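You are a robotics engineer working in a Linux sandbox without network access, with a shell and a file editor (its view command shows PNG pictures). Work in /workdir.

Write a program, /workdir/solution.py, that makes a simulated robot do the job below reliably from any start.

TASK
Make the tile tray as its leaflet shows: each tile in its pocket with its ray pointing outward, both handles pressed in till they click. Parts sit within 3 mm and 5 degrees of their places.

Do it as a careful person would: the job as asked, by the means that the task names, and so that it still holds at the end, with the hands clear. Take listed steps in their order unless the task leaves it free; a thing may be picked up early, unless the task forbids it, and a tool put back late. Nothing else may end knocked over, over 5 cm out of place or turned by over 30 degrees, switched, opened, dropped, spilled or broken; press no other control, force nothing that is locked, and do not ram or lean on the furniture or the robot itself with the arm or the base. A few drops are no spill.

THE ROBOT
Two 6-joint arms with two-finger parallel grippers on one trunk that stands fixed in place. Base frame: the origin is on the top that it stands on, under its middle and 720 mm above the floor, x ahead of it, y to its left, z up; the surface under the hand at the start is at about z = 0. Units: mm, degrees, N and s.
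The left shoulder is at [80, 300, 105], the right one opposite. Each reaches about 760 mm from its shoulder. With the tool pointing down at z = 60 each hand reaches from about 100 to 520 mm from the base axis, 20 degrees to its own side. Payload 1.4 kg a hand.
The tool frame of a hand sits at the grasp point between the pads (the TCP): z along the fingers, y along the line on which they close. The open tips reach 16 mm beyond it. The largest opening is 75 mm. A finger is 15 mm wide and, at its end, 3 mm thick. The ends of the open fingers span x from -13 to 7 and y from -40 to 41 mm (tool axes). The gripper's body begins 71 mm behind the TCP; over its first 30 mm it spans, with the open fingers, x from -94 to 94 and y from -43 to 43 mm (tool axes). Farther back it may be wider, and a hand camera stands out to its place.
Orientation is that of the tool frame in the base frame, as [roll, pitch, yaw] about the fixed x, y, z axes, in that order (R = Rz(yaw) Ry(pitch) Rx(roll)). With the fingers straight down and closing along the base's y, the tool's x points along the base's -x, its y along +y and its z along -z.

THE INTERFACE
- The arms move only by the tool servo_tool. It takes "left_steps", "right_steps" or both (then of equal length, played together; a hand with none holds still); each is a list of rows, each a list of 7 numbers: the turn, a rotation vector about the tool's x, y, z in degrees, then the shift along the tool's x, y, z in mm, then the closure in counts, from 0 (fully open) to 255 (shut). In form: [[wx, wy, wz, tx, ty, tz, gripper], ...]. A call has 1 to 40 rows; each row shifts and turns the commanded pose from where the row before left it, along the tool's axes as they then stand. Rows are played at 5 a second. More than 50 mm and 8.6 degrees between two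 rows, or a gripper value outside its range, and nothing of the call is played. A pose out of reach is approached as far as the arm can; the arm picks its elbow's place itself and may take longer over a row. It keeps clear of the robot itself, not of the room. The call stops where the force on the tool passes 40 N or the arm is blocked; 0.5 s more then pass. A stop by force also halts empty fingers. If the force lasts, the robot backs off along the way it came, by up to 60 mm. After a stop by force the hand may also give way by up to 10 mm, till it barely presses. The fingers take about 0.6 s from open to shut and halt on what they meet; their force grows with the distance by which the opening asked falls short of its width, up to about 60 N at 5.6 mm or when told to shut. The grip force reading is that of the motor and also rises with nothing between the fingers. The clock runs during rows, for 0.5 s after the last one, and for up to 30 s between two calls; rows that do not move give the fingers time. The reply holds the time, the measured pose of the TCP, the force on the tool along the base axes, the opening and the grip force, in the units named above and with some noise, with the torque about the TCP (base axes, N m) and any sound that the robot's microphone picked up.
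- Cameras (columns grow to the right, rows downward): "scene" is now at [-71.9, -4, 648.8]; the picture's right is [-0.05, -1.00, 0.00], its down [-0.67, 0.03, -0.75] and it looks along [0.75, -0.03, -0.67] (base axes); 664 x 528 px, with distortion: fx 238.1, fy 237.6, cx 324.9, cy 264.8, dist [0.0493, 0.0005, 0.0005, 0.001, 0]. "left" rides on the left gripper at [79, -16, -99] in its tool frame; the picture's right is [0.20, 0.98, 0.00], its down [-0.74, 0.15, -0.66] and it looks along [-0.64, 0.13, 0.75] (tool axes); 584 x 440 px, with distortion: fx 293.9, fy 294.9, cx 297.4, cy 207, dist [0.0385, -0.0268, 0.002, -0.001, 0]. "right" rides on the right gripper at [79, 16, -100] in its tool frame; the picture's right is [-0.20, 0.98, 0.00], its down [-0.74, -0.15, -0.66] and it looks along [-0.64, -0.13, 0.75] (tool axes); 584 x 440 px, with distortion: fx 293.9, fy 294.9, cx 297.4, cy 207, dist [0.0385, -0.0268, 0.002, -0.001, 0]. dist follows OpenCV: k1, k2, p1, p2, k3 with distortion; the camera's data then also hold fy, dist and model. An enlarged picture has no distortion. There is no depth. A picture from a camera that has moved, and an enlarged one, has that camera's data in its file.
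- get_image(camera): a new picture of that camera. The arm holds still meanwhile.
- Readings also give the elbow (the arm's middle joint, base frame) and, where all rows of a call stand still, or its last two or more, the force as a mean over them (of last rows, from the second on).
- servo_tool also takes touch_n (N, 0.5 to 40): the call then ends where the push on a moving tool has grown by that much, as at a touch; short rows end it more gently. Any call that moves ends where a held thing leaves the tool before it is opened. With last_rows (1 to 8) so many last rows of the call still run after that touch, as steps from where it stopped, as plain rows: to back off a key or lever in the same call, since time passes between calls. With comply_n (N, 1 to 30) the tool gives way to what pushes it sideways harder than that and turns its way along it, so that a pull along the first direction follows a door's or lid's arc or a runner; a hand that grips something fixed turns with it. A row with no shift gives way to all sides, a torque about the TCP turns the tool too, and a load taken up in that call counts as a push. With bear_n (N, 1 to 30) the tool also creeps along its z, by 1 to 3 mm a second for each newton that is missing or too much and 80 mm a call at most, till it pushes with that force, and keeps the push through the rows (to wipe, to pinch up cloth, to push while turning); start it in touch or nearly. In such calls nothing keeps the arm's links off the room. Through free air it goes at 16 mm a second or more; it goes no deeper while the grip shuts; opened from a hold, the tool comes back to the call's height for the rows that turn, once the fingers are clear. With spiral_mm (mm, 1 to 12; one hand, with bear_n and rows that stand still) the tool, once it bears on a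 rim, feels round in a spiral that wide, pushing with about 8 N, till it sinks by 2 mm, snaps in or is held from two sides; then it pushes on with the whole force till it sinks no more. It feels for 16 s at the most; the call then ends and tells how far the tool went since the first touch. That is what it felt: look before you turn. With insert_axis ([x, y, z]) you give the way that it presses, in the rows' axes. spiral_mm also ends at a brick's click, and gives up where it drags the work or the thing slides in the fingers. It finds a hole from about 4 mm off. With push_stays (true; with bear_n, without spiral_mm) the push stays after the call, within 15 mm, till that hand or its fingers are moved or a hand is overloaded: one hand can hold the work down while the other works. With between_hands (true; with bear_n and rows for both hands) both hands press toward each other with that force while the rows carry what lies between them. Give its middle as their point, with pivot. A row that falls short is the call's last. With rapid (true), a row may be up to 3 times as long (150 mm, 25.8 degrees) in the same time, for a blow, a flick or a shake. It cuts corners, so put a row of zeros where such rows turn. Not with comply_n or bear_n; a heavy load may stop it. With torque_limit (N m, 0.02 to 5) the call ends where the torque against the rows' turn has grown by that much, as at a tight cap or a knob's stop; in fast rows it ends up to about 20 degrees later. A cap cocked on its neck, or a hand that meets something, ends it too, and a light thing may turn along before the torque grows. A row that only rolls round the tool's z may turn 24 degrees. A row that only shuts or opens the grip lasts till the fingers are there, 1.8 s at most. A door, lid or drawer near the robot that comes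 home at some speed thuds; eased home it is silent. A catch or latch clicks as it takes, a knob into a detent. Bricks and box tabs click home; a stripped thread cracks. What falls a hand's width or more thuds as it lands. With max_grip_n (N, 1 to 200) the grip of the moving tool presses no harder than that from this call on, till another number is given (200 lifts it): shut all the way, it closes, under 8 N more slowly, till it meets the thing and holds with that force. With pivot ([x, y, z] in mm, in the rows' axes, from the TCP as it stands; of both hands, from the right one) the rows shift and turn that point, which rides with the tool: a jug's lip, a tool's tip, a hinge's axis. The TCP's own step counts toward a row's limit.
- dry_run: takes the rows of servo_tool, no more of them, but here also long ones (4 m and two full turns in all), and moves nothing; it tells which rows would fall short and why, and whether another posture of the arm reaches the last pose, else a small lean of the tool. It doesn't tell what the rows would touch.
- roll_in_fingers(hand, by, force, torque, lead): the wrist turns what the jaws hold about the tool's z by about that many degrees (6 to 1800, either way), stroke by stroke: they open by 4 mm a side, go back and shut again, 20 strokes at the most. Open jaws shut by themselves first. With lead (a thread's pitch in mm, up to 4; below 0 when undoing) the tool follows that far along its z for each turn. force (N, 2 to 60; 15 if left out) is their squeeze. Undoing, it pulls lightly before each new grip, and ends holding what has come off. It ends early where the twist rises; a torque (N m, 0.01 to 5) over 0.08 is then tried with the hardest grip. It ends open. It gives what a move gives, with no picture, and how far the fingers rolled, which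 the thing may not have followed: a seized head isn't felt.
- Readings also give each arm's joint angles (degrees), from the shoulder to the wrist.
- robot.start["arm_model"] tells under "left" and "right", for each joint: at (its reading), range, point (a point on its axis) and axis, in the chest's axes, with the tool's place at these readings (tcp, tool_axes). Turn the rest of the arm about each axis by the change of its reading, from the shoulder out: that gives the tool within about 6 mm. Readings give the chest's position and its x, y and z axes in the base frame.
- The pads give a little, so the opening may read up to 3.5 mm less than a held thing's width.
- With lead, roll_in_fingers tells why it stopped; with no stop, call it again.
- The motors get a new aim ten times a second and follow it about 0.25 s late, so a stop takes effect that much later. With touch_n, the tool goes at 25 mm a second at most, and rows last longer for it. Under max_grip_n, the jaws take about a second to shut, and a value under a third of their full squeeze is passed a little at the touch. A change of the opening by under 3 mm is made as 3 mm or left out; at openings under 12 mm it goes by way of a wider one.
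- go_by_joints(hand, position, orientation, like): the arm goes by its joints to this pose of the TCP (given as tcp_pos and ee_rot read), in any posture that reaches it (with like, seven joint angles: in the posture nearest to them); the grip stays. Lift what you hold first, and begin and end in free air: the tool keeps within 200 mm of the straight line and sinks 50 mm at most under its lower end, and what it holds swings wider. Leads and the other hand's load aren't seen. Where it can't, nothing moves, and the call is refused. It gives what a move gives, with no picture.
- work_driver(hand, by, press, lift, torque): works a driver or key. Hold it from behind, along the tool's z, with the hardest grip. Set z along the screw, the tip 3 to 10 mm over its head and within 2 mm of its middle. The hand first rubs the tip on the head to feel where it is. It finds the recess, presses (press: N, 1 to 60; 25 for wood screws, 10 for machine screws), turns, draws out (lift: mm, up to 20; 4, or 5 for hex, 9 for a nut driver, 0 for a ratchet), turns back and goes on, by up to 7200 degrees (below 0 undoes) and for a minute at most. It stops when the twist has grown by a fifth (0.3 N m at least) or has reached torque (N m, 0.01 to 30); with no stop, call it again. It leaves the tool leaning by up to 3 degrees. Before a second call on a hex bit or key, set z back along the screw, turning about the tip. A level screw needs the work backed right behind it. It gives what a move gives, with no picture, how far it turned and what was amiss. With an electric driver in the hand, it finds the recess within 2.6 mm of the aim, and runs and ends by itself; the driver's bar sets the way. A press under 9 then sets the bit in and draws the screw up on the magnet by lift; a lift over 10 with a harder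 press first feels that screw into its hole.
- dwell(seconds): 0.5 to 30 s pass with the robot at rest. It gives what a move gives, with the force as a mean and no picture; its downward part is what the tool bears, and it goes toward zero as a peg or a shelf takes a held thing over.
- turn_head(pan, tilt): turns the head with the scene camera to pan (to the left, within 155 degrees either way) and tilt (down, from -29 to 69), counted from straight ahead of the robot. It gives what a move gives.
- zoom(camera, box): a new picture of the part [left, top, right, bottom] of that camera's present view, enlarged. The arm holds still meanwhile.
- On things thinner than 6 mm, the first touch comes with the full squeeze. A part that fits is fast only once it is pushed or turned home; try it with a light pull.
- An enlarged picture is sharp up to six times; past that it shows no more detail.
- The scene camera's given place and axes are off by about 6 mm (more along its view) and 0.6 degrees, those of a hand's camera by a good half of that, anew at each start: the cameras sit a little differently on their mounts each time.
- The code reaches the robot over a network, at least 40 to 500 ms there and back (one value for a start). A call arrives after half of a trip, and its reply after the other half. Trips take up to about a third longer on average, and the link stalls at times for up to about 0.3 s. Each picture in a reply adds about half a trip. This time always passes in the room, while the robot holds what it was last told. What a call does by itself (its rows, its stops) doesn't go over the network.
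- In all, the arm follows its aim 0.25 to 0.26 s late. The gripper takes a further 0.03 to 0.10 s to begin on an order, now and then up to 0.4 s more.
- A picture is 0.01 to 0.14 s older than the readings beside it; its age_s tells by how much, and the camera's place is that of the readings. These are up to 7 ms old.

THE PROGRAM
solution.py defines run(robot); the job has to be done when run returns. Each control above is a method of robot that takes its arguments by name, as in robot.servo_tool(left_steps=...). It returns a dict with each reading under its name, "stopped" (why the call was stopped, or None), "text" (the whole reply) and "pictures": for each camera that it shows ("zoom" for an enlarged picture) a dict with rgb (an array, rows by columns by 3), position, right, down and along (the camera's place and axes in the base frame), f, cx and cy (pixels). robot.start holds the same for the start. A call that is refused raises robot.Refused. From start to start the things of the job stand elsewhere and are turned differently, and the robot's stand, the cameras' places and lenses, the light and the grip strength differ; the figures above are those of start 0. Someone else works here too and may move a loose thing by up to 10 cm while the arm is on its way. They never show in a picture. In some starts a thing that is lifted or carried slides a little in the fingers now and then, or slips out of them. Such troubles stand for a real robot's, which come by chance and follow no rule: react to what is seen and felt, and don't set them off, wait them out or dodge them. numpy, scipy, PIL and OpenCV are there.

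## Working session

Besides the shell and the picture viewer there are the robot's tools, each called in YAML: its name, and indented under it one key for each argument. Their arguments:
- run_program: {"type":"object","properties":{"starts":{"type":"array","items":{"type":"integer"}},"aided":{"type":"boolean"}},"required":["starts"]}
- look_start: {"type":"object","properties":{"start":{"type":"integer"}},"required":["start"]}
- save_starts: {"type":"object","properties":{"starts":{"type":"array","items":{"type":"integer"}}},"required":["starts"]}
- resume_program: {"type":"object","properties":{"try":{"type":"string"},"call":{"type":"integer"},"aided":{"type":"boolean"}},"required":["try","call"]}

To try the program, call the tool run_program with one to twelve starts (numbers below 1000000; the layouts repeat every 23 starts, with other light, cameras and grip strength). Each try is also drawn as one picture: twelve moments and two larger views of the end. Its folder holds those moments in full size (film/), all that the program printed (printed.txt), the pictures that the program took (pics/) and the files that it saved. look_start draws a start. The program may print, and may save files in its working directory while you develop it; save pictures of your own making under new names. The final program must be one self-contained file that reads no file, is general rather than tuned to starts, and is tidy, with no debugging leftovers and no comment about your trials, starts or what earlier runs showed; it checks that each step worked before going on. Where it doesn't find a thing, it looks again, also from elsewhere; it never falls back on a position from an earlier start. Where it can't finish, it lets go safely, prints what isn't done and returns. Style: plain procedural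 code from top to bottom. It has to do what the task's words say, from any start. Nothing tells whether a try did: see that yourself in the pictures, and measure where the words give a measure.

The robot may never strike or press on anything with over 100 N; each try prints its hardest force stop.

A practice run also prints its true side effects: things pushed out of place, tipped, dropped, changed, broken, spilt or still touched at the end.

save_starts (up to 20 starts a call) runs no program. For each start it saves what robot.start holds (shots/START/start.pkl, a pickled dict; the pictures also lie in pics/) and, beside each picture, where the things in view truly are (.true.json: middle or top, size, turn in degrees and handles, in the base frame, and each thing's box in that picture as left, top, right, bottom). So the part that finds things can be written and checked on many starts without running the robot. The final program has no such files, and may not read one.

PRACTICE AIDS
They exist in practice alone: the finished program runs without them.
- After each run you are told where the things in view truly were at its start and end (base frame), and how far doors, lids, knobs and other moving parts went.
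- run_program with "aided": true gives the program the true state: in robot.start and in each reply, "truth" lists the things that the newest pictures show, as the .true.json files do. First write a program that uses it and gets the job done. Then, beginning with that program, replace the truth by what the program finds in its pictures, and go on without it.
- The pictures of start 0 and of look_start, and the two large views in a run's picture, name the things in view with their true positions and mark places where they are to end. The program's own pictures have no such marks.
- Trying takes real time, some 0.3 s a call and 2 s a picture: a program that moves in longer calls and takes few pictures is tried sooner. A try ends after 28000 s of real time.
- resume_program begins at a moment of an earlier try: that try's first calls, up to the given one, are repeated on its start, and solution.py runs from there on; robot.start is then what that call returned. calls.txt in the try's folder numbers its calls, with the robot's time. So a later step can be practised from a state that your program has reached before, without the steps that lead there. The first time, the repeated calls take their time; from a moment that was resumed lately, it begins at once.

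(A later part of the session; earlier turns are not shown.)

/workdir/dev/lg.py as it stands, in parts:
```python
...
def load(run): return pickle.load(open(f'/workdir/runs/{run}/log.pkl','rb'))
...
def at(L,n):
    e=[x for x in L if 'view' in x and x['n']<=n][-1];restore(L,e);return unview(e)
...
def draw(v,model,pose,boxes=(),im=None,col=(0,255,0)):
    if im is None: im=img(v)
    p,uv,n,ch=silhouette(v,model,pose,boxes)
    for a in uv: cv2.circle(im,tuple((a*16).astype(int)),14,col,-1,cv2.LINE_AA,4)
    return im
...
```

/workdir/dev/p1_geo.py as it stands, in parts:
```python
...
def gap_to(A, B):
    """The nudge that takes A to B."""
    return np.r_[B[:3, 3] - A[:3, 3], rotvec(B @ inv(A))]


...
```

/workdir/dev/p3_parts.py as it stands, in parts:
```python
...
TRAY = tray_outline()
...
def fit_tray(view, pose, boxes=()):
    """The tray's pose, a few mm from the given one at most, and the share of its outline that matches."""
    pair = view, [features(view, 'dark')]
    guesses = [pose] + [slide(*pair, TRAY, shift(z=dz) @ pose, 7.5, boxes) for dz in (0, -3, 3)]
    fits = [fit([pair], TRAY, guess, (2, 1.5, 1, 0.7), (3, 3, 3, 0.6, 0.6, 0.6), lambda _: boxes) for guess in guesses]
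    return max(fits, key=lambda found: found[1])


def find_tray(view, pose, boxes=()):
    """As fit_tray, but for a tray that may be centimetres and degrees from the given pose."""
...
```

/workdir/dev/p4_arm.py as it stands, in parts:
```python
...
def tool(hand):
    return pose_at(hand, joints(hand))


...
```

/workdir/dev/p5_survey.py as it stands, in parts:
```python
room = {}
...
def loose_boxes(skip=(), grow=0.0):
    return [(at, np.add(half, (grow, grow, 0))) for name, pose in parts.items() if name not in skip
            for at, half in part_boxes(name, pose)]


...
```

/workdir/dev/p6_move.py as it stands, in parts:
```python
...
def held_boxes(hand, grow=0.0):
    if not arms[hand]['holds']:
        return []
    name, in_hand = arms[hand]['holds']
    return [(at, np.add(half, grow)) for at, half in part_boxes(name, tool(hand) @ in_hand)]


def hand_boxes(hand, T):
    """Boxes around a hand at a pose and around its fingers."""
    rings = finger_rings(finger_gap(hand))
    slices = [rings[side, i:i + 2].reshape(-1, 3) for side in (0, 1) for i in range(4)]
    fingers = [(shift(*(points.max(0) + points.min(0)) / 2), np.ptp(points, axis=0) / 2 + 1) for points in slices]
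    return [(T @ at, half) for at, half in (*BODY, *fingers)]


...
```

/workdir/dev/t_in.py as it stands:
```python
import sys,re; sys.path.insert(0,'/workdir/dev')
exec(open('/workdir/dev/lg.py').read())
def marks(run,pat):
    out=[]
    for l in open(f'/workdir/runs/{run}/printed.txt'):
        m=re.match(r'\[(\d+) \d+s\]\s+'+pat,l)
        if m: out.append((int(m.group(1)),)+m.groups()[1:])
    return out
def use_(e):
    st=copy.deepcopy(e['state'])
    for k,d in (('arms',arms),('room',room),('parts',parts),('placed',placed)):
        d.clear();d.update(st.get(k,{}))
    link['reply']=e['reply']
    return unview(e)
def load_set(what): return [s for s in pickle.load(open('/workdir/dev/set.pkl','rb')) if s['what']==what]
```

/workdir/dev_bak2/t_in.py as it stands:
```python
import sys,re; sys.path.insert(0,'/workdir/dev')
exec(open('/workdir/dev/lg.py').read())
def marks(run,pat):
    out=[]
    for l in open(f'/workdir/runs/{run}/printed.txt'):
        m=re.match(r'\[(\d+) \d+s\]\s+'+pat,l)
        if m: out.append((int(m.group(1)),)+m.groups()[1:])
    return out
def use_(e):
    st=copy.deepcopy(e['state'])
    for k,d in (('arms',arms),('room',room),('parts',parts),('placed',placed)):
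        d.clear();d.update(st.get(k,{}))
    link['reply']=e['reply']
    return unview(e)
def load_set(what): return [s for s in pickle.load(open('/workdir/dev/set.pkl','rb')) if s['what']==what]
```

run_program:
  starts: [9,11,6,8,10,2]
  aided: true

```text
start 9: the program ran to its end; ended at 461 s after 260 calls; force stops 0; side effects: none; picture: runs/020_start9/film.png
truly, at the start (base frame, mm): teal tile middle [283.0, 386.0, 15.0], turned 99.0 degrees; blue tile middle [394.0, 357.0, 15.0], turned 151.0 degrees; purple tile middle [216.0, -236.0, 15.0], turned -2.0 degrees; green tile middle [478.0, -238.0, 15.0], turned 13.0 degrees; yellow tile middle [492.0, 482.0, 12.0], turned -137.0 degrees; pink tile middle [331.0, -233.0, 15.0], turned -176.0 degrees; white tile middle [498.0, 348.0, 15.0], turned -112.0 degrees; orange tile middle [400.0, -375.0, 15.0], turned -159.0 degrees; red tile middle [271.0, 303.0, 15.0], turned -83.0 degrees; tray handle middle [452.0, 189.0, 16.0], turned -155.0 degrees; tray handle middle [462.0, -55.0, 6.0], turned 111.0 degrees; tile parts board middle [359.0, -319.0, 5.0], turned -91.0 degrees; tile work board middle [355.0, 245.0, 11.0], turned -90.0 degrees; tray frame middle [310.0, 147.0, 17.0], turned -90.0 degrees; tile tray leaflet middle [640.0, 10.0, 133.0], turned -90.0 degrees
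truly, at the end (base frame, mm): teal tile middle [283.0, 386.0, 15.0], turned 99.0 degrees; blue tile middle [394.0, 357.0, 15.0], turned 151.0 degrees; purple tile middle [216.0, -236.0, 15.0], turned -2.0 degrees; green tile middle [478.0, -238.0, 15.0], turned 13.0 degrees; yellow tile middle [492.0, 483.0, 12.0], turned -136.0 degrees; pink tile middle [331.0, -233.0, 15.0], turned -176.0 degrees; white tile middle [498.0, 348.0, 15.0], turned -112.0 degrees; orange tile middle [400.0, -375.0, 15.0], turned -159.0 degrees; red tile middle [271.0, 303.0, 15.0], turned -83.0 degrees; tray handle middle [310.0, 49.0, 36.0], turned 90.0 degrees; tray handle middle [310.0, 245.0, 36.0], turned -91.0 degrees; tray frame middle [310.0, 147.0, 17.0], turned -90.0 degrees; tile work board middle [355.0, 245.0, 11.0], turned -90.0 degrees; tile parts board middle [359.0, -319.0, 5.0], turned -91.0 degrees; tile tray leaflet middle [640.0, 10.0, 133.0], turned -90.0 degrees

start 11: the program ran to its end; ended at 344 s after 189 calls; force stops 0; side effects: none; picture: runs/020_start11/film.png
truly, at the start (base frame, mm): teal tile middle [276.0, 518.0, 15.0], turned 73.0 degrees; blue tile middle [385.0, 586.0, 11.0], turned -9.0 degrees; purple tile middle [405.0, -197.0, 15.0], turned 11.0 degrees; green tile middle [329.0, -255.0, 15.0], turned -93.0 degrees; yellow tile middle [504.0, 443.0, 15.0], turned 31.0 degrees; pink tile middle [459.0, -115.0, 15.0], turned -7.0 degrees; white tile middle [469.0, 525.0, 15.0], turned 175.0 degrees; orange tile middle [320.0, -179.0, 15.0], turned -57.0 degrees; red tile middle [339.0, 426.0, 15.0], turned -55.0 degrees; tray handle middle [492.0, 228.0, 16.0], turned -132.0 degrees; tray handle middle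 [429.0, 41.0, 6.0], turned 68.0 degrees; tile parts board middle [362.0, -186.0, 5.0], turned -87.0 degrees; tile work board middle [355.0, 345.0, 11.0], turned -90.0 degrees; tray frame middle [310.0, 247.0, 17.0], turned -90.0 degrees; order tray middle [430.0, 980.0, 195.0], turned -90.0 degrees
truly, at the end (base frame, mm): teal tile middle [276.0, 518.0, 15.0], turned 73.0 degrees; blue tile middle [385.0, 587.0, 11.0], turned -8.0 degrees; purple tile middle [405.0, -197.0, 15.0], turned 11.0 degrees; green tile middle [329.0, -255.0, 15.0], turned -93.0 degrees; pink tile middle [459.0, -115.0, 15.0], turned -7.0 degrees; white tile middle [469.0, 525.0, 15.0], turned 175.0 degrees; orange tile middle [320.0, -179.0, 15.0], turned -57.0 degrees; red tile middle [339.0, 426.0, 15.0], turned -55.0 degrees; tray handle middle [310.0, 345.0, 36.0], turned -90.0 degrees; tray handle middle [309.0, 149.0, 36.0], turned -90.0 degrees; tray frame middle [310.0, 247.0, 17.0], turned -90.0 degrees; tile work board middle [355.0, 345.0, 11.0], turned -90.0 degrees; tile parts board middle [362.0, -186.0, 5.0], turned -87.0 degrees; tile tray leaflet middle [647.0, 125.0, 133.0], turned -90.0 degrees

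start 6: the program ran to its end; ended at 458 s after 252 calls; force stops 0; side effects: none; picture: runs/020_start6/film.png
truly, at the start (base frame, mm): teal tile middle [242.0, 635.0, 11.0], turned -97.0 degrees; blue tile middle [330.0, 565.0, 15.0], turned -177.0 degrees; purple tile middle [231.0, -287.0, 15.0], turned 107.0 degrees; green tile middle [212.0, -171.0, 15.0], turned -71.0 degrees; yellow tile middle [412.0, 478.0, 15.0], turned 167.0 degrees; pink tile middle [165.0, -24.0, 10.0], turned -23.0 degrees; white tile middle [466.0, 589.0, 14.0], turned 126.0 degrees; orange tile middle [422.0, -140.0, 15.0], turned 97.0 degrees; red tile middle [248.0, 458.0, 15.0], turned -87.0 degrees; tray handle middle [415.0, 317.0, 16.0], turned 86.0 degrees; tray handle middle [378.0, 71.0, 6.0], turned 179.0 degrees; tile parts board middle [306.0, -206.0, 5.0], turned -91.0 degrees; tile work board middle [305.0, 395.0, 11.0], turned -90.0 degrees; tray frame middle [260.0, 297.0, 17.0], turned -90.0 degrees; order tray middle [380.0, 1030.0, 195.0], turned -90.0 degrees
truly, at the end (base frame, mm): teal tile middle [242.0, 636.0, 11.0], turned -96.0 degrees; blue tile middle [330.0, 565.0, 15.0], turned -177.0 degrees; purple tile middle [231.0, -287.0, 15.0], turned 107.0 degrees; green tile middle [212.0, -171.0, 15.0], turned -71.0 degrees; yellow tile middle [412.0, 478.0, 15.0], turned 167.0 degrees; pink tile middle [165.0, -24.0, 10.0], turned -23.0 degrees; white tile middle [467.0, 589.0, 13.0], turned 126.0 degrees; orange tile middle [422.0, -140.0, 15.0], turned 97.0 degrees; red tile middle [248.0, 458.0, 15.0], turned -87.0 degrees; tray handle middle [260.0, 198.0, 36.0], turned -90.0 degrees; tray handle middle [260.0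, 394.0, 36.0], turned -90.0 degrees; tray frame middle [260.0, 296.0, 17.0], turned -90.0 degrees; tile work board middle [305.0, 395.0, 11.0], turned -90.0 degrees; tile parts board middle [306.0, -206.0, 5.0], turned -91.0 degrees; tile tray leaflet middle [596.0, 197.0, 133.0], turned -91.0 degrees

start 8: the program ran to its end; ended at 594 s after 330 calls; force stops 0; side effects: mosaic handle1 is still touched; picture: runs/020_start8/film.png
truly, at the start (base frame, mm): teal tile middle [295.0, 515.0, 15.0], turned -94.0 degrees; blue tile middle [387.0, 533.0, 15.0], turned 96.0 degrees; purple tile middle [378.0, -311.0, 15.0], turned 158.0 degrees; green tile middle [324.0, -147.0, 15.0], turned -9.0 degrees; yellow tile middle [485.0, 523.0, 15.0], turned 20.0 degrees; pink tile middle [459.0, -156.0, 15.0], turned 116.0 degrees; white tile middle [345.0, 436.0, 15.0], turned 29.0 degrees; orange tile middle [477.0, -269.0, 15.0], turned 54.0 degrees; red tile middle [501.0, 443.0, 15.0], turned -51.0 degrees; tray handle middle [401.0, 50.0, 6.0], turned 129.0 degrees; tray handle middle [501.0, 407.0, 16.0], turned 66.0 degrees; tile parts board middle [375.0, -240.0, 5.0], turned -90.0 degrees; tile work board middle [355.0, 345.0, 11.0], turned -90.0 degrees; tray frame middle [310.0, 247.0, 17.0], turned -90.0 degrees
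truly, at the end (base frame, mm): teal tile middle [295.0, 515.0, 15.0], turned -94.0 degrees; blue tile middle [387.0, 533.0, 15.0], turned 96.0 degrees; purple tile middle [378.0, -311.0, 15.0], turned 158.0 degrees; green tile middle [324.0, -147.0, 15.0], turned -9.0 degrees; yellow tile middle [485.0, 523.0, 15.0], turned 20.0 degrees; pink tile middle [459.0, -156.0, 15.0], turned 116.0 degrees; white tile middle [345.0, 436.0, 15.0], turned 29.0 degrees; orange tile middle [477.0, -269.0, 15.0], turned 54.0 degrees; red tile middle [502.0, 443.0, 15.0], turned -51.0 degrees; tray handle middle [310.0, 345.0, 36.0], turned -90.0 degrees; tray handle middle [310.0, 147.0, 63.0], turned -90.0 degrees; tray frame middle [310.0, 247.0, 17.0], turned -90.0 degrees; tile parts board middle [375.0, -240.0, 5.0], turned -90.0 degrees; tile work board middle [355.0, 345.0, 11.0], turned -90.0 degrees; tile tray leaflet middle [640.0, 110.0, 133.0], turned -90.0 degrees

start 10: the program ran to its end; ended at 369 s after 205 calls; force stops 0; side effects: none; picture: runs/020_start10/film.png
truly, at the start (base frame, mm): blue tile middle [367.0, 513.0, 15.0], turned 36.0 degrees; purple tile middle [507.0, -265.0, 15.0], turned 48.0 degrees; green tile middle [462.0, -397.0, 15.0], turned -159.0 degrees; yellow tile middle [498.0, 379.0, 15.0], turned 153.0 degrees; pink tile middle [278.0, -196.0, 15.0], turned -8.0 degrees; white tile middle [361.0, 403.0, 15.0], turned -93.0 degrees; orange tile middle [382.0, -396.0, 15.0], turned -100.0 degrees; red tile middle [281.0, 373.0, 15.0], turned -43.0 degrees; tray handle middle [460.0, 239.0, 16.0], turned 38.0 degrees; tray handle middle [467.0, -5.0, 6.0], turned 57.0 degrees; tile parts board middle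 [403.0, -334.0, 5.0], turned -93.0 degrees; tile work board middle [355.0, 295.0, 11.0], turned -90.0 degrees; tray frame middle [310.0, 197.0, 17.0], turned -90.0 degrees; tile tray leaflet middle [640.0, 60.0, 133.0], turned -90.0 degrees
truly, at the end (base frame, mm): teal tile middle [263.0, 468.0, 15.0], turned -154.0 degrees; blue tile middle [367.0, 513.0, 15.0], turned 36.0 degrees; purple tile middle [507.0, -265.0, 15.0], turned 48.0 degrees; green tile middle [462.0, -397.0, 15.0], turned -159.0 degrees; yellow tile middle [498.0, 379.0, 15.0], turned 153.0 degrees; pink tile middle [278.0, -196.0, 15.0], turned -8.0 degrees; white tile middle [361.0, 403.0, 15.0], turned -93.0 degrees; orange tile middle [382.0, -396.0, 15.0], turned -100.0 degrees; red tile middle [281.0, 373.0, 15.0], turned -43.0 degrees; tray handle middle [310.0, 294.0, 36.0], turned -90.0 degrees; tray handle middle [309.0, 98.0, 36.0], turned -90.0 degrees; tray frame middle [310.0, 196.0, 17.0], turned -90.0 degrees; tile work board middle [355.0, 295.0, 11.0], turned -90.0 degrees; tile parts board middle [403.0, -334.0, 5.0], turned -93.0 degrees; tile tray leaflet middle [640.0, 60.0, 133.0], turned -90.0 degrees

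start 2: the program ran to its end; ended at 349 s after 166 calls; force stops 0; side effects: none; picture: runs/020_start2/film.png
truly, at the start (base frame, mm): teal tile middle [262.0, 405.0, 15.0], turned 94.0 degrees; blue tile middle [411.0, 438.0, 15.0], turned -58.0 degrees; purple tile middle [457.0, -236.0, 15.0], turned 118.0 degrees; green tile middle [266.0, -403.0, 15.0], turned 178.0 degrees; yellow tile middle [462.0, 339.0, 15.0], turned -84.0 degrees; pink tile middle [269.0, -197.0, 15.0], turned -85.0 degrees; white tile middle [498.0, 452.0, 15.0], turned 74.0 degrees; orange tile middle [366.0, -352.0, 15.0], turned 144.0 degrees; red tile middle [286.0, 480.0, 12.0], turned 91.0 degrees; tray handle middle [470.0, 230.0, 33.0], turned 0.0 degrees; tray handle middle [379.0, -174.0, 13.0], turned 90.0 degrees; tile parts board middle [363.0, -340.0, 5.0], turned -90.0 degrees; tile work board middle [355.0, 245.0, 11.0], turned -90.0 degrees; tray frame middle [310.0, 147.0, 17.0], turned -90.0 degrees; tile tray leaflet middle [640.0, 10.0, 133.0], turned -90.0 degrees
truly, at the end (base frame, mm): teal tile middle [262.0, 405.0, 15.0], turned 94.0 degrees; blue tile middle [411.0, 438.0, 15.0], turned -58.0 degrees; purple tile middle [457.0, -236.0, 15.0], turned 118.0 degrees; green tile middle [266.0, -403.0, 15.0], turned 178.0 degrees; yellow tile middle [462.0, 339.0, 15.0], turned -84.0 degrees; pink tile middle [269.0, -197.0, 15.0], turned -85.0 degrees; white tile middle [498.0, 452.0, 15.0], turned 74.0 degrees; orange tile middle [366.0, -352.0, 15.0], turned 144.0 degrees; red tile middle [286.0, 481.0, 12.0], turned 90.0 degrees; tray handle middle [310.0, 49.0, 36.0], turned -90.0 degrees; tray handle middle [310.0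, 245.0, 36.0], turned -90.0 degrees; tray frame middle [310.0, 147.0, 17.0], turned -90.0 degrees; tile work board middle [355.0, 245.0, 11.0], turned -90.0 degrees; tile parts board middle [363.0, -340.0, 5.0], turned -90.0 degrees; tile tray leaflet middle [640.0, 10.0, 133.0], turned -90.0 degrees
```

```bash
cd /workdir; for s in 9 11 6 8 10 2; do echo == $s; grep -v "^ *$" runs/020_start$s/printed.txt | grep -B1 -A3 "SPIRAL" | cut -c1-330; done | sed -E 's/\(\[[0-9., -]*\], [-0-9.]*, 9[01]\)//' | head -90
```

```text
== 9
[99 167s]   measure [-3.1  0.2 -1.   0.2  0.1 -0.3] slid [ 0.3  0.2  0.2  0.5 -0.  -0.2] at [-2.1 99.4 23.5 -0.5 -0.1  0.4] true [, ([308.0, 247.0, 48.0], -90.0, 0)] [310.0, 147.0, 17.0]
[100 185s] SPIRAL (-2.5, 1.5) None [-1.9  1.3 11.6  0.  -0.2  0.3] [-1.9 -1.6  9.   2.6 -1.1 -0.7] [-4.3, 0.8, 8.2] [, ([308.0, 245.0, 45.0], -91.0, 3)]
['time: 184.9', "left joints allow a turn about the tool's z of: [140.0, -110.0]", 'the left tool went since the first touch: [0.3, -2.6, -0.1]']
[101 186s] after [-1.9 -1.7  8.9  2.6 -1.1 -0.7] [-3.5, 2.1, 7.8]
[101 186s] RESTATE left
--
[114 193s]   measure [-2.7  0.1 -0.8  0.1  0.1 -0.3] slid [-0.   0.6 -0.4  0.   0.  -0.1] at [  0.  101.5  23.6  -0.3   0.1   0.2] true [, ([310.0, 249.0, 47.0], -90.0, 0)] [310.0, 147.0, 17.0]
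[115 211s] SPIRAL (0.5, 3.0) None [ 0.3  3.  11.5 -0.3  0.1  0.1] [ 0.9  0.1  8.7  2.1 -0.9 -0.4] [-4.0, 0.8, 8.7] [, ([311.0, 247.0, 45.0], -90.0, 3)]
['time: 211.4', "left joints allow a turn about the tool's z of: [140.0, -110.0]", 'the left tool went since the first touch: [0.3, -2.4, -0.1]']
[116 213s] after [ 0.9  0.   8.7  2.1 -0.9 -0.4] [-3.1, 1.3, 9.3]
[116 213s] RESTATE left
--
[130 222s]   measure [-2.5  0.1 -0.7  0.1  0.1 -0.3] slid [-0.1  0.   0.2 -0.1  0.1 -0. ] at [ 3.5 98.5 23.1  0.1  0.1  0. ] true [, ([314.0, 246.0, 47.0], -90.0, 0)] [310.0, 147.0, 17.0]
[131 240s] SPIRAL (3, 0) None [ 3.4  0.7 11.4  0.1 -0.   0. ] [ 9.9  2.7 10.  -0.7  0.8 -0.8] [-5.5, -0.1, 9.1] [, ([319.0, 247.0, 46.0], -91.0, 1)]
['time: 239.8', "left joints allow a turn about the tool's z of: [130.0, -110.0]", 'the left tool went since the first touch: [6.2, 1.4, 1.0]']
[132 241s] after [10.   2.8 10.  -0.7  0.8 -0.8] [-4.3, -0.1, 9.4]
[132 241s] RESTATE left
--
[147 259s] TEXT heard: snap
[147 259s] SPIRAL (0, 0) stopped in row 2 (left hand): it sank and bears again, or is held from two sides; the commanded pose is now the measured one [-0.2  0.4 10.3  0.1 -0.1 -0.1] [-0.7 -0.1 -0.2 -0.6 -1.2 -0.7] [-0.5, -1.0, 0.2] [, ([310.0, 245.0, 36.0], -91.0, 0)]
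['time: 259.1', "left joints allow a turn about the tool's z of: [140.0, -110.0]", 'the left tool went since the first touch: [0.2, 0.4, -1.2]', 'heard: snap', 'stopped in row 2 (left hand): it sank and bears again, or is held from two sides; the commanded pose is now the measured one']
[148 261s] after [-0.5  0.  -0.2 -0.6 -1.2 -0.7] [0.4, 0.1, -0.3]
[148 261s] RESTATE left
--
[238 420s]   measure [-1.7 -0.7  0.6 -0.1  0.  -0.4] slid [ 0.3  0.1  0.1  0.4 -0.2  0.3] at [  2.1 -98.   22.   -0.2  -0.2  -0.3] true [([312.0, 49.0, 46.0], 90.0, 0), ([310.0, 245.0, 36.0], -91.0, 0)] [310.0, 147.0, 17.0]
[239 438s] SPIRAL (3, 0) None [ 2.3  0.1 10.2  0.2  0.  -0. ] [ 2.6 -2.7  8.4  1.5 -0.1 -0.6] [-0.9, 3.5, 8.4] [([312.0, 48.0, 45.0], 90.0, 2), ([310.0, 245.0, 36.0], -91.0, 0)]
['time: 437.7', "left joints allow a turn about the tool's z of: [170.0, -70.0]", 'the left tool went since the first touch: [-0.1, -1.7, 0.0]']
[240 439s] after [ 2.6 -2.7  8.4  1.5 -0.1 -0.6] [-1.5, 3.4, 8.8]
[240 439s] RESTATE left
--
[255 455s] TEXT heard: snap
[255 455s] SPIRAL (0, 0) stopped in row 2 (left hand): it sank and bears again, or is held from two sides; the commanded pose is now the measured one [ 0.5  0.8 10.  -0.2  0.1  0. ] [-0.8  0.1 -0.2 -1.7 -0.8 -0.2] [-0.7, 0.2, 0.1] [([310.0, 49.0, 36.0], 90.0, 0), ([310.0, 245.0, 36.0], -91.0, 0)]
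['time: 455.0', "left joints allow a turn about the tool's z of: [170.0, -70.0]", 'the left tool went since the first touch: [-0.4, -1.0, -9.1]', 'heard: snap', 'stopped in row 2 (left hand): it sank and bears again, or is held from two sides; the commanded pose is now the measured one']
[256 457s] after [-0.4  0.  -0.2 -1.8 -0.9 -0.2] [-0.1, 0.0, 0.0]
[256 457s] RESTATE left
== 11
[104 183s]   measure [-1.1 -0.5 -0.5  0.3  0.1 -0.2] slid [-0.4  0.3  0.2  0.5  0.1 -0.2] at [ 0.8 98.6 22.4 -0.4  0.   0.3] true [([311.0, 346.0, 47.0], -90.0, 1), ] [310.0, 247.0, 17.0]
[105 202s] SPIRAL (0, 0) None [ 0.6  0.4 10.5  0.1 -0.1  0.1] [ 0.9  1.8  1.4 -1.7  1.5 -0.4] [-2.7, -1.2, 9.1] [([311.0, 346.0, 37.0], -90.0, 2), ]
['time: 201.8', "left joints allow a turn about the tool's z of: [110.0, -130.0]", 'the left tool went since the first touch: [1.3, 1.2, 0.4]']
[106 203s] after [ 1.   1.8  1.4 -1.7  1.5 -0.4] [-2.7, -1.5, 8.0]
[106 203s] RESTATE left
--
[157 284s]   measure [-0.3 -0.3  0.6 -0.3  0.1 -0.2] slid [-0.2 -0.6  0.2  0.2  0.1 -0.1] at [  -0.6 -101.3   24.    -0.4   -0.1   -0.1] true [([310.0, 345.0, 36.0], -90.0, 0), ([310.0, 146.0, 48.0], -90.0, 0)] [310.0, 247.0, 17.0]
[158 302s] SPIRAL (-1.0, -2.8) None [-0.5 -2.9 12.1 -0.2 -0.2 -0.2] [ 0.8 -2.1  9.3 -0.8  1.1 -0.4] [-3.7, 0.9, 9.5] [([310.0, 345.0, 36.0], -90.0, 0), ([310.0, 147.0, 45.0], -90.0, 1)]
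['time: 301.6', "left joints allow a turn about the tool's z of: [160.0, -90.0]", 'the left tool went since the first touch: [0.6, 0.8, 0.7]']
[159 303s] after [ 0.8 -2.1  9.2 -0.8  1.1 -0.4] [-3.3, 1.0, 9.2]
[159 303s] RESTATE left
--
[173 325s] STOPPED stopped in row 2 (left hand): it sank and bears again, or is held from two sides; the commanded pose is now the measured one
[173 325s] SPIRAL (-2.5, 1.5) stopped in row 2 (left hand): it sank and bears again, or is held from two sides; the commanded pose is now the measured one [-2.2  1.9  9.8  0.2 -0.1 -0.2] [-2.5 -1.1  1.  -0.  -0.3 -0.1] [0.0, 0.4, 0.3] [([310.0, 345.0, 36.0], -90.0, 0), ([308.0, 149.0, 37.0], -90.0, 2)]
['time: 324.8', "left joints allow a turn about the tool's z of: [160.0, -90.0]", 'the left tool went since the first touch: [-0.4, -2.7, -8.1]', 'stopped in row 2 (left hand): it sank and bears again, or is held from two sides; the commanded pose is now the measured one']
[174 326s] after [-2.1 -1.3  1.  -0.1 -0.4 -0.1] [0.6, 0.0, 1.0]
[174 326s] RESTATE left
== 6
[108 203s] TEXT heard: snap
[108 203s] SPIRAL (0, 0) stopped in row 2 (left hand): it sank and bears again, or is held from two sides; the commanded pose is now the measured one [ 0.1  0.2 11.1 -0.1  0.2  0.2] [ 0.  -1.7  0.2  3.   0.5 -0.3] [0.3, 1.6, 0.7] [, ([260.0, 394.0, 36.0], -90.0, 2)]
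['time: 203.4', "left joints allow a turn about the tool's z of: [100.0, -150.0]", 'the left tool went since the first touch: [0.0, -1.9, -1.0]', 'heard: snap', 'stopped in row 2 (left hand): it sank and bears again, or is held from two sides; the commanded pose is now the measured one']
[109 205s] after [ 0.4 -1.8  0.1  3.   0.4 -0.2] [0.7, 0.2, 1.0]
[109 205s] RESTATE left
--
[172 302s]   measure [-0.6 -1.6 -0.  -0.1  0.2 -0.1] slid [ 0.3 -0.3 -0.1  0.2  0.1  0.1] at [  -1.5 -100.6   23.    -0.2    0.1   -0.2] true [([258.0, 196.0, 47.0], -89.0, 1), ([260.0, 395.0, 36.0], -90.0, 0)] [260.0, 297.0, 17.0]
[173 320s] SPIRAL (-1.0, -2.8) None [-1.4 -2.4 11.  -0.1  0.  -0.1] [-2.2 -6.2  8.6  2.  -0.2  0. ] [-3.0, 3.8, 10.0] [([258.0, 195.0, 45.0], -89.0, 2), ([260.0, 395.0, 36.0], -90.0, 0)]
['time: 320.3', "left joints allow a turn about the tool's z of: [150.0, -90.0]", 'the left tool went since the first touch: [0.0, -3.0, -0.4]']
[174 322s] after [-2.2 -6.2  8.6  2.  -0.2  0. ] [-2.5, 2.0, 9.1]
[174 322s] RESTATE left
--
[193 341s]   measure [-0.7 -1.6 -0.1 -0.1  0.2 -0.1] slid [ 0.1 -0.1  0.   0.1 -0.   0. ] at [ -2.9 -96.1  23.3  -0.2  -0.1  -0.3] true [([257.0, 201.0, 47.0], -89.0, 1), ([260.0, 395.0, 36.0], -90.0, 0)] [260.0, 297.0, 17.0]
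[194 359s] SPIRAL (-2.5, 1.5) None [-2.7  2.1 11.2 -0.1 -0.  -0.2] [-2.3 -1.1  8.6  1.9 -0.6 -0.3] [-1.5, 1.4, 8.3] [([258.0, 199.0, 45.0], -90.0, 2), ([260.0, 394.0, 36.0], -90.0, 0)]
['time: 358.7', "left joints allow a turn about the tool's z of: [150.0, -100.0]", 'the left tool went since the first touch: [0.0, -2.4, -0.3]']
[195 360s] after [-2.3 -1.1  8.6  1.9 -0.6 -0.3] [-1.8, 1.6, 8.1]
[195 360s] RESTATE left
--
[210 371s]   measure [-0.2 -1.5 -0.2 -0.   0.1 -0.1] slid [-0.1 -0.2  0.2 -0.2 -0.   0.1] at [  0.1 -95.6  24.3  -0.1  -0.   -0.1] true [([260.0, 201.0, 48.0], -89.0, 0), ([260.0, 394.0, 36.0], -90.0, 0)] [260.0, 296.0, 17.0]
[211 389s] SPIRAL (0.5, 3.0) None [ 0.4  2.7 12.1 -0.2 -0.   0. ] [-0.   2.9  9.1  0.5 -0.3 -0.4] [2.2, -1.1, 8.2] [([260.0, 201.0, 46.0], -90.0, 1), ([260.0, 394.0, 36.0], -90.0, 0)]
['time: 389.3', "left joints allow a turn about the tool's z of: [150.0, -100.0]", 'the left tool went since the first touch: [-1.0, -0.8, 0.4]']
[212 391s] after [-0.   2.8  9.1  0.4 -0.3 -0.4] [2.6, -1.5, 9.1]
[212 391s] RESTATE left
--
[229 406s]   measure [-0.5 -1.6  0.  -0.   0.2 -0. ] slid [ 0.1 -0.2 -0.   0.1 -0.   0. ] at [  3.  -99.   23.9   0.1   0.2   0. ] true [([263.0, 198.0, 48.0], -89.0, 1), ([260.0, 394.0, 36.0], -90.0, 0)] [260.0, 296.0, 17.0]
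[230 424s] SPIRAL (3, 0) None [ 3.3 -0.9 11.8  0.2  0.2  0. ] [ 3.4 -4.3  8.7  2.4  0.5 -0.2] [-3.4, 2.5, 9.3] [([263.0, 196.0, 45.0], -89.0, 2), ([260.0, 394.0, 36.0], -90.0, 0)]
['time: 423.9', "left joints allow a turn about the tool's z of: [150.0, -90.0]", 'the left tool went since the first touch: [0.0, -2.3, -0.5]']
[231 426s] after [ 3.4 -4.3  8.7  2.4  0.5 -0.2] [-1.5, 1.8, 9.1]
[231 426s] RESTATE left
--
[247 451s] TEXT heard: snap
[247 451s] SPIRAL (0, 0) stopped in row 2 (left hand): it sank and bears again, or is held from two sides; the commanded pose is now the measured one [-0.1 -0.3 11.2 -0.2 -0.3  0. ] [-0.2 -0.8 -0.1  0.7 -0.2 -0.6] [-0.3, 1.3, 1.2] [([260.0, 198.0, 36.0], -90.0, 0), ([260.0, 394.0, 36.0], -90.0, 0)]
['time: 451.1', "left joints allow a turn about the tool's z of: [150.0, -100.0]", 'the left tool went since the first touch: [0.1, -0.4, -1.2]', 'heard: snap', 'stopped in row 2 (left hand): it sank and bears again, or is held from two sides; the commanded pose is now the measured one']
[248 453s] after [ 0.  -1.  -0.1  0.6 -0.2 -0.6] [-0.3, 1.1, 0.6]
[248 453s] RESTATE left
```

```bash
cd /workdir; for s in 9 11 6 8 10 2; do echo == $s; grep -v "^ *$" runs/020_start$s/printed.txt | grep -E "FAIL|UNLOAD|STOP|NOT IN|SEARCH|out of reach|ot in place|False|measure None|examine.*None|REFUSED|TRAY|failed|plan" | cut -c1-170; done
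```

```text
== 9
[42 83s] plan first handle [441.8 -78.4   8.3] yaw -159 tilt 90 ('right', 'set aside', 6.7, 40, array([  1.3, -13.5,   0. ]), 7)
[63 113s] plan first handle [213.1 -67.9   5.9] yaw 140 tilt 92 ('right', 'hand over', 1.9, 40, array([ 16.5, -12.5,   0. ]), 2)
[147 259s] STOPPED stopped in row 2 (left hand): it sank and bears again, or is held from two sides; the commanded pose is now the measured one
[156 271s] plan second handle [415.8 173.1  16.3] yaw 115 tilt 90 ('left', 'set aside', 10.0, 28, array([ 10.5, -12.5,  -0. ]), 0)
[181 317s]   examine right second handle None
[181 317s] SEARCH second handle [215.8 -49.1   5.8]
[196 356s] ON TRAY False
[198 358s] SEARCH done True
[203 372s] plan second handle [163.7 -60.7   6.5] yaw 21 tilt 92 ('right', 'hand over', 0.4, 40, array([ 16.5, -12.5,   0. ]), 2)
[255 455s] STOPPED stopped in row 2 (left hand): it sank and bears again, or is held from two sides; the commanded pose is now the measured one
== 11
[42 85s] plan first handle [504.  244.6  15.9] yaw 124 tilt 90 ('left', 'set aside', 8.3, 28, array([ -1.3, -13.5,   0. ]), 10)
[66 125s] plan first handle [220.   55.8   6.8] yaw -179 tilt 90 ('right', 'hand over', 0.0, 40, array([ 16.5, -12.5,   0. ]), 1)
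[120 223s] plan second handle [423.4  35.1   7.5] yaw 158 tilt 90 ('right', 'hand over', 1.1, 40, array([ 19.3, -13. ,   0. ]), 8)
[173 325s] STOPPED stopped in row 2 (left hand): it sank and bears again, or is held from two sides; the commanded pose is now the measured one
== 6
[42 85s] plan first handle [397.1  54.7   6.4] yaw 88 tilt 91 ('left', 'set aside', 6.0, 40, array([  1.5, -12.5,   0. ]), 1)
[62 116s] plan first handle [269.   12.1   7.1] yaw -179 tilt 89 ('right', 'hand over', 0.0, 40, array([ 16.5, -12.5,   0. ]), 2)
[66 126s]   examine right first handle None
[66 126s] TAKE FAILED first handle 74.9
[70 132s] plan first handle [246.5  70.4   5.8] yaw 177 tilt 92 ('right', 'hand over', 2.3, 40, array([ 16.5, -12.5,   0. ]), 2)
[108 203s] STOPPED stopped in row 2 (left hand): it sank and bears again, or is held from two sides; the commanded pose is now the measured one
[117 216s] plan second handle [420.7 285.7  16.2] yaw 176 tilt 90 ('left', 'set aside', 10.3, 40, array([-36. , -13. , -19.5]), 1)
[137 248s] plan second handle [252.   -5.1   7.6] yaw 120 tilt 88 ('right', 'hand over', 0.0, 40, array([ 16.5, -12.5,   0. ]), 3)
[247 451s] STOPPED stopped in row 2 (left hand): it sank and bears again, or is held from two sides; the commanded pose is now the measured one
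== 8
[43 87s] plan first handle [404.2  31.4   6.4] yaw -142 tilt 90 ('left', 'set aside', 6.0, 40, array([  1.5, -12.5,   0. ]), 0)
[64 123s] plan first handle [219.7  12.    6.6] yaw -179 tilt 91 ('right', 'hand over', 0.0, 40, array([ 16.5, -12.5,   0. ]), 1)
[72 137s] STOPPED stopped in row 6 (right hand): the held thing left the tool; the commanded pose is now the measured one
[74 139s] LIFT FAILED 0.0
[74 139s] UNLOAD right first handle 0.0
[78 145s] plan first handle [221.1   8.2   7.7] yaw -178 tilt 89 ('right', 'hand over', 0.0, 40, array([ 16.5, -12.5,   0. ]), 2)
[143 261s] plan second handle [492.1 390.1  16.4] yaw 167 tilt 91 ('left', 'set aside', 9.7, 28, array([-10.7, -13.5,   0. ]), 11)
[161 291s] plan second handle [216.7  13.9   6.5] yaw -160 tilt 93 ('right', 'hand over', 1.1, 40, array([ 16.5, -12.5,   0. ]), 3)
[265 478s] UNLOAD left second handle 11.1
[269 489s] STOPPED stopped in row 4 (left hand): the held thing left the tool; the commanded pose is now the measured one
[275 495s] plan second handle [224.7  31.3   8.1] yaw 0 tilt 177 ('right', 'set aside', 7.0, 40, array([  1.5,  -0. , -12.5]), 3)
[279 503s] TAKE FAILED second handle 74.8
[283 511s] plan second handle [225.2  31.5   6.3] yaw -180 tilt 179 ('right', 'set aside', 7.0, 40, array([  1.5,  -0. , -12.5]), 1)
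[304 549s] plan second handle [221.4   1.5   6.3] yaw 180 tilt 90 ('right', 'hand over', 0.0, 40, array([ 16.5, -12.5,   0. ]), 0)
    if name not in placed and fit_part(name):
    if plan and carry_out(name, plan):
    return (plan['purpose'] == 'fit' or hand_over(name)) and press_handle(name)
    if plan and carry_out(name, plan):
    return (plan['purpose'] == 'fit' or hand_over(name)) and press_handle(name)
== 10
[43 86s] plan first handle [445.7 238.2  16.3] yaw 127 tilt 90 ('left', 'set aside', 14.8, 28, array([-36. , -14.4, -12.9]), 20)
[63 117s] plan first handle [221.4  12.3   6.6] yaw 180 tilt 90 ('right', 'hand over', 0.0, 40, array([ 16.5, -12.5,   0. ]), 1)
[116 205s] STOPPED stopped in row 2 (left hand): it sank and bears again, or is held from two sides; the commanded pose is now the measured one
[125 218s] plan second handle [453.5 -11.1   6.2] yaw 147 tilt 89 ('right', 'hand over', 0.2, 40, array([ 16.5, -12.5,   0. ]), 1)
[129 230s] TAKE FAILED second handle 74.7
[133 240s] plan second handle [453.6 -10.9   6.6] yaw 147 tilt 89 ('right', 'hand over', 0.2, 40, array([ 16.5, -12.5,   0. ]), 1)
== 2
[42 93s] plan first handle [ 366.9 -180.8   14.5] yaw -66 tilt 89 ('right', 'hand over', 0.0, 40, array([ 16.5, -12.5,   0. ]), 11)
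[125 266s] plan second handle [476.3 234.4  47.7] yaw 90 tilt 2 ('left', 'fit', 0.0, 40, array([-6.5,  0. , 10.5]), 2)
```

```bash
cd /workdir; grep -v "^ *$" runs/020_start8/printed.txt | awk -F'[][ ]' '$2>=183 && $2<=266' | grep -v RESTATE | cut -c1-200 | tail -32; cd dev; cat > /tmp/f.py <<'E'
exec(open('/workdir/dev/t_in.py').read())
ims=[]
for run,n in (('019_start9',585),('019_start4',542)):
    L=load(run)
    close=at(L,n-2);wide=at(L,n-1);side=at(L,n)
    boxes = loose_boxes(grow=2.5) + held_boxes('left', 2.5)
    for v,o in ((wide,'right'),(side,'left')):
        b=boxes+hand_boxes(o,tool(o))
        seen,share=fit_tray(v,room['tray'],b);print(run,o,share,gap_to(room['tray'],seen))
        s2,sh2=fit_tray(v,find_tray(v,room['tray'],b)[0],b);print('   ',sh2,gap_to(room['tray'],s2))
        ims.append(draw(v,TRAY,seen,b))
for i,im in enumerate(ims): cv2.imwrite(f'/tmp/i{i}.png',im)
cv2.imwrite('/workdir/pics/m.png',np.vstack([np.hstack([cv2.resize(i,(700,527)) for i in ims[k:k+2]]) for k in (0,2)]))
E
python3 /tmp/f.py
```

```text
[216 376s]   measure [-0.8 -1.  -0.1 -0.1  0.  -0.2] slid [-0.3  0.1 -0.1  0.5  0.3 -0.1] at [  -1.3 -101.4   24.5   -0.4    0.2   -0.1] true [([310.0, 345.0, 36.0], -90.0, 0), ([309.0, 146.0, 49.0], 
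[217 394s] SPIRAL (-1.0, -2.8) None [-1.7 -3.2 12.3  0.  -0.1 -0.2] [ 0.4  0.2  9.1 -2.3  1.3 -0.7] [-4.9, 0.5, 9.3] [([310.0, 345.0, 36.0], -90.0, 0), ([309.0, 147.0, 46.0], -91.0, 2)]
[218 396s] after [ 0.5  0.3  9.1 -2.3  1.3 -0.7] [-4.5, 0.0, 9.0]
[219 397s] restated [-0.6 -1.1 10.2 -2.6  1.5 -0.9] [0.2, -0.8, 0.3] time: 396.6
[223 398s]     best_handle 2 1.73 [-0.3  0.1 -0.1  0.2 -0.3  0.1]
[223 398s]   measure [-1.1 -0.7  0.5 -0.   0.  -0.1] slid [-0.3  0.1 -0.1  0.2 -0.3  0.1] at [ -1.4 -98.2  26.3  -0.7   0.4  -0.3] true [([310.0, 345.0, 36.0], -90.0, 0), ([309.0, 149.0, 50.0], -90.0,
[227 400s]     best_handle 2 1.78 [ 0.3  0.3 -0.1  0.6  0.2 -0.3]
[227 400s]   measure [-0.9 -0.9  0.1 -0.1  0.  -0.1] slid [ 0.3  0.3 -0.1  0.6  0.2 -0.3] at [ -2.9 -96.4  23.5  -0.4   0.4   0.6] true [([310.0, 345.0, 36.0], -90.0, 0), ([308.0, 151.0, 48.0], -89.0,
[231 403s]     best_handle 2 1.74 [ 0.4 -0.2  0.3  0.2  0.2 -0. ]
[231 403s]   measure [-1.  -0.9  0.  -0.1  0.  -0.1] slid [ 0.4 -0.2  0.3  0.2  0.2 -0. ] at [ -2.7 -97.3  23.3  -0.4  -0.3  -0.1] true [([310.0, 345.0, 36.0], -90.0, 0), ([308.0, 151.0, 47.0], -90.0,
[232 421s] SPIRAL (-2.5, 1.5) None [-2.5  1.2 11.5 -0.3 -0.4 -0.1] [-0.8  5.3  8.1 -2.9  0.2 -0. ] [-3.1, -0.7, 9.1] [([310.0, 345.0, 36.0], -90.0, 0), ([308.0, 152.0, 45.0], -90.0, 1)]
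[233 422s] after [-0.8  5.5  8.1 -2.8  0.2 -0.2] [-3.3, -1.0, 7.5]
[234 423s] restated [-1.2  4.6  9.4 -3.1  0.2 -0.2] [0.3, 0.8, 0.0] time: 423.3
[238 425s]     best_handle 2 1.71 [-0.5  0.4  1.2  0.4  0.7  0.1]
[238 425s]   measure [-1.3 -0.3  0.1  0.   0.1 -0.1] slid [-0.5  0.4  1.2  0.4  0.7  0.1] at [ -1.  -98.1  27.6  -0.6   1.   -0.3] true [([310.0, 345.0, 36.0], -90.0, 0), ([309.0, 149.0, 53.0], -90.0,
[242 427s]     best_handle 2 1.76 [ 0.4 -0.3 -1.   0.  -0.7 -0.2]
[242 427s]   measure [-0.8 -0.7 -0.  -0.   0.  -0.1] slid [ 0.4 -0.3 -1.   0.  -0.7 -0.2] at [ -1.1 -94.9  23.8   0.2  -0.4   0.1] true [([310.0, 345.0, 36.0], -90.0, 0), ([309.0, 153.0, 48.0], -90.0,
[246 430s]     best_handle 2 1.75 [-0.2 -0.1  0.2  0.2  0.  -0. ]
[246 430s]   measure [-0.9 -0.9  0.  -0.   0.  -0.1] slid [-0.2 -0.1  0.2  0.2  0.  -0. ] at [  0.4 -95.1  23.1  -0.2   0.    0.2] true [([310.0, 345.0, 36.0], -90.0, 0), ([311.0, 153.0, 47.0], -90.0,
[247 448s] SPIRAL (0.5, 3.0) None [ 0.   2.7 11.3  0.1 -0.   0.1] [ 1.3  6.6  8.  -3.   0.1  0. ] [-1.3, -0.4, 8.2] [([310.0, 345.0, 36.0], -90.0, 0), ([311.0, 153.0, 45.0], -90.0, 0)]
[248 449s] after [ 1.3  6.6  8.  -3.   0.2  0. ] [-1.6, -0.5, 8.8]
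[249 450s] restated [ 0.8  5.7  8.9 -3.3  0.2  0.1] [-1.4, 0.1, 0.5] time: 450.1
[253 452s]     best_handle 2 1.66 [-0.2  0.1  1.   0.7  1.   0.1]
[253 452s]   measure [-1.2 -0.8  0.3 -0.   0.1 -0.1] slid [-0.2  0.1  1.   0.7  1.   0.1] at [ -0.6 -97.9  27.7  -1.1   1.1  -0.3] true [([310.0, 345.0, 36.0], -90.0, 0), ([310.0, 150.0, 53.0], -90.0,
[257 454s]     best_handle 2 1.78 [ 0.6 -0.1 -1.6 -0.  -1.1 -0.2]
[257 454s]   measure [-0.8 -0.6  0.1 -0.   0.  -0.1] slid [ 0.6 -0.1 -1.6 -0.  -1.1 -0.2] at [  2.  -98.7  25.1  -0.   -0.9   0.2] true [([310.0, 345.0, 36.0], -90.0, 0), ([313.0, 150.0, 49.0], -90.0,
[261 457s]     best_handle 2 1.78 [ 0.   0.1  0.   0.   0.3 -0.1]
[261 457s]   measure [-0.9 -0.6 -0.2 -0.   0.  -0.1] slid [ 0.   0.1  0.   0.   0.3 -0.1] at [  2.7 -97.5  23.2  -0.1   0.    0.3] true [([310.0, 345.0, 36.0], -90.0, 0), ([313.0, 151.0, 47.0], -90.0,
[262 475s] SPIRAL (3, 0) None [ 2.7  0.4 10.9 -0.1 -0.2  0.2] [ 5.1  4.3  9.1 -2.4  1.3 -0.3] [-4.0, -0.6, 7.6] [([310.0, 345.0, 36.0], -90.0, 0), ([314.0, 152.0, 46.0], -91.0, 2)]
[263 476s] after [ 5.2  4.4  9.1 -2.3  1.2 -0.3] [-4.4, -1.0, 7.4]
[264 477s] restated [ 4.1  3.2 10.5 -2.6  1.4 -0.4] [0.7, -0.2, 0.5] time: 477.0
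[265 478s] UNLOAD left second handle 11.1
019_start9 right 0.4489795918367347 [-1.31 -1.58  0.55  0.23  0.22  0.08]
    0.4925373134328358 [-1.09  0.13  7.84 -0.1  -0.82 -0.42]
019_start9 left 0.6395348837209303 [-5.44  0.51 -5.07 -0.57  0.23 -0.15]
    0.6708860759493671 [-5.2   2.43 -6.29 -0.44  1.    0.93]
019_start4 right 0.6065573770491803 [-1.63  0.3   0.04 -0.02  0.06  0.4 ]
    0.5671641791044776 [-1.65  0.23  0.11 -0.03  0.1   0.39]
019_start4 left 0.6875 [-6.85  0.21 -6.88 -0.22  0.3   0.6 ]
    0.689922480620155 [-6.93  0.37 -6.99 -0.21  0.37  0.7 ]
```

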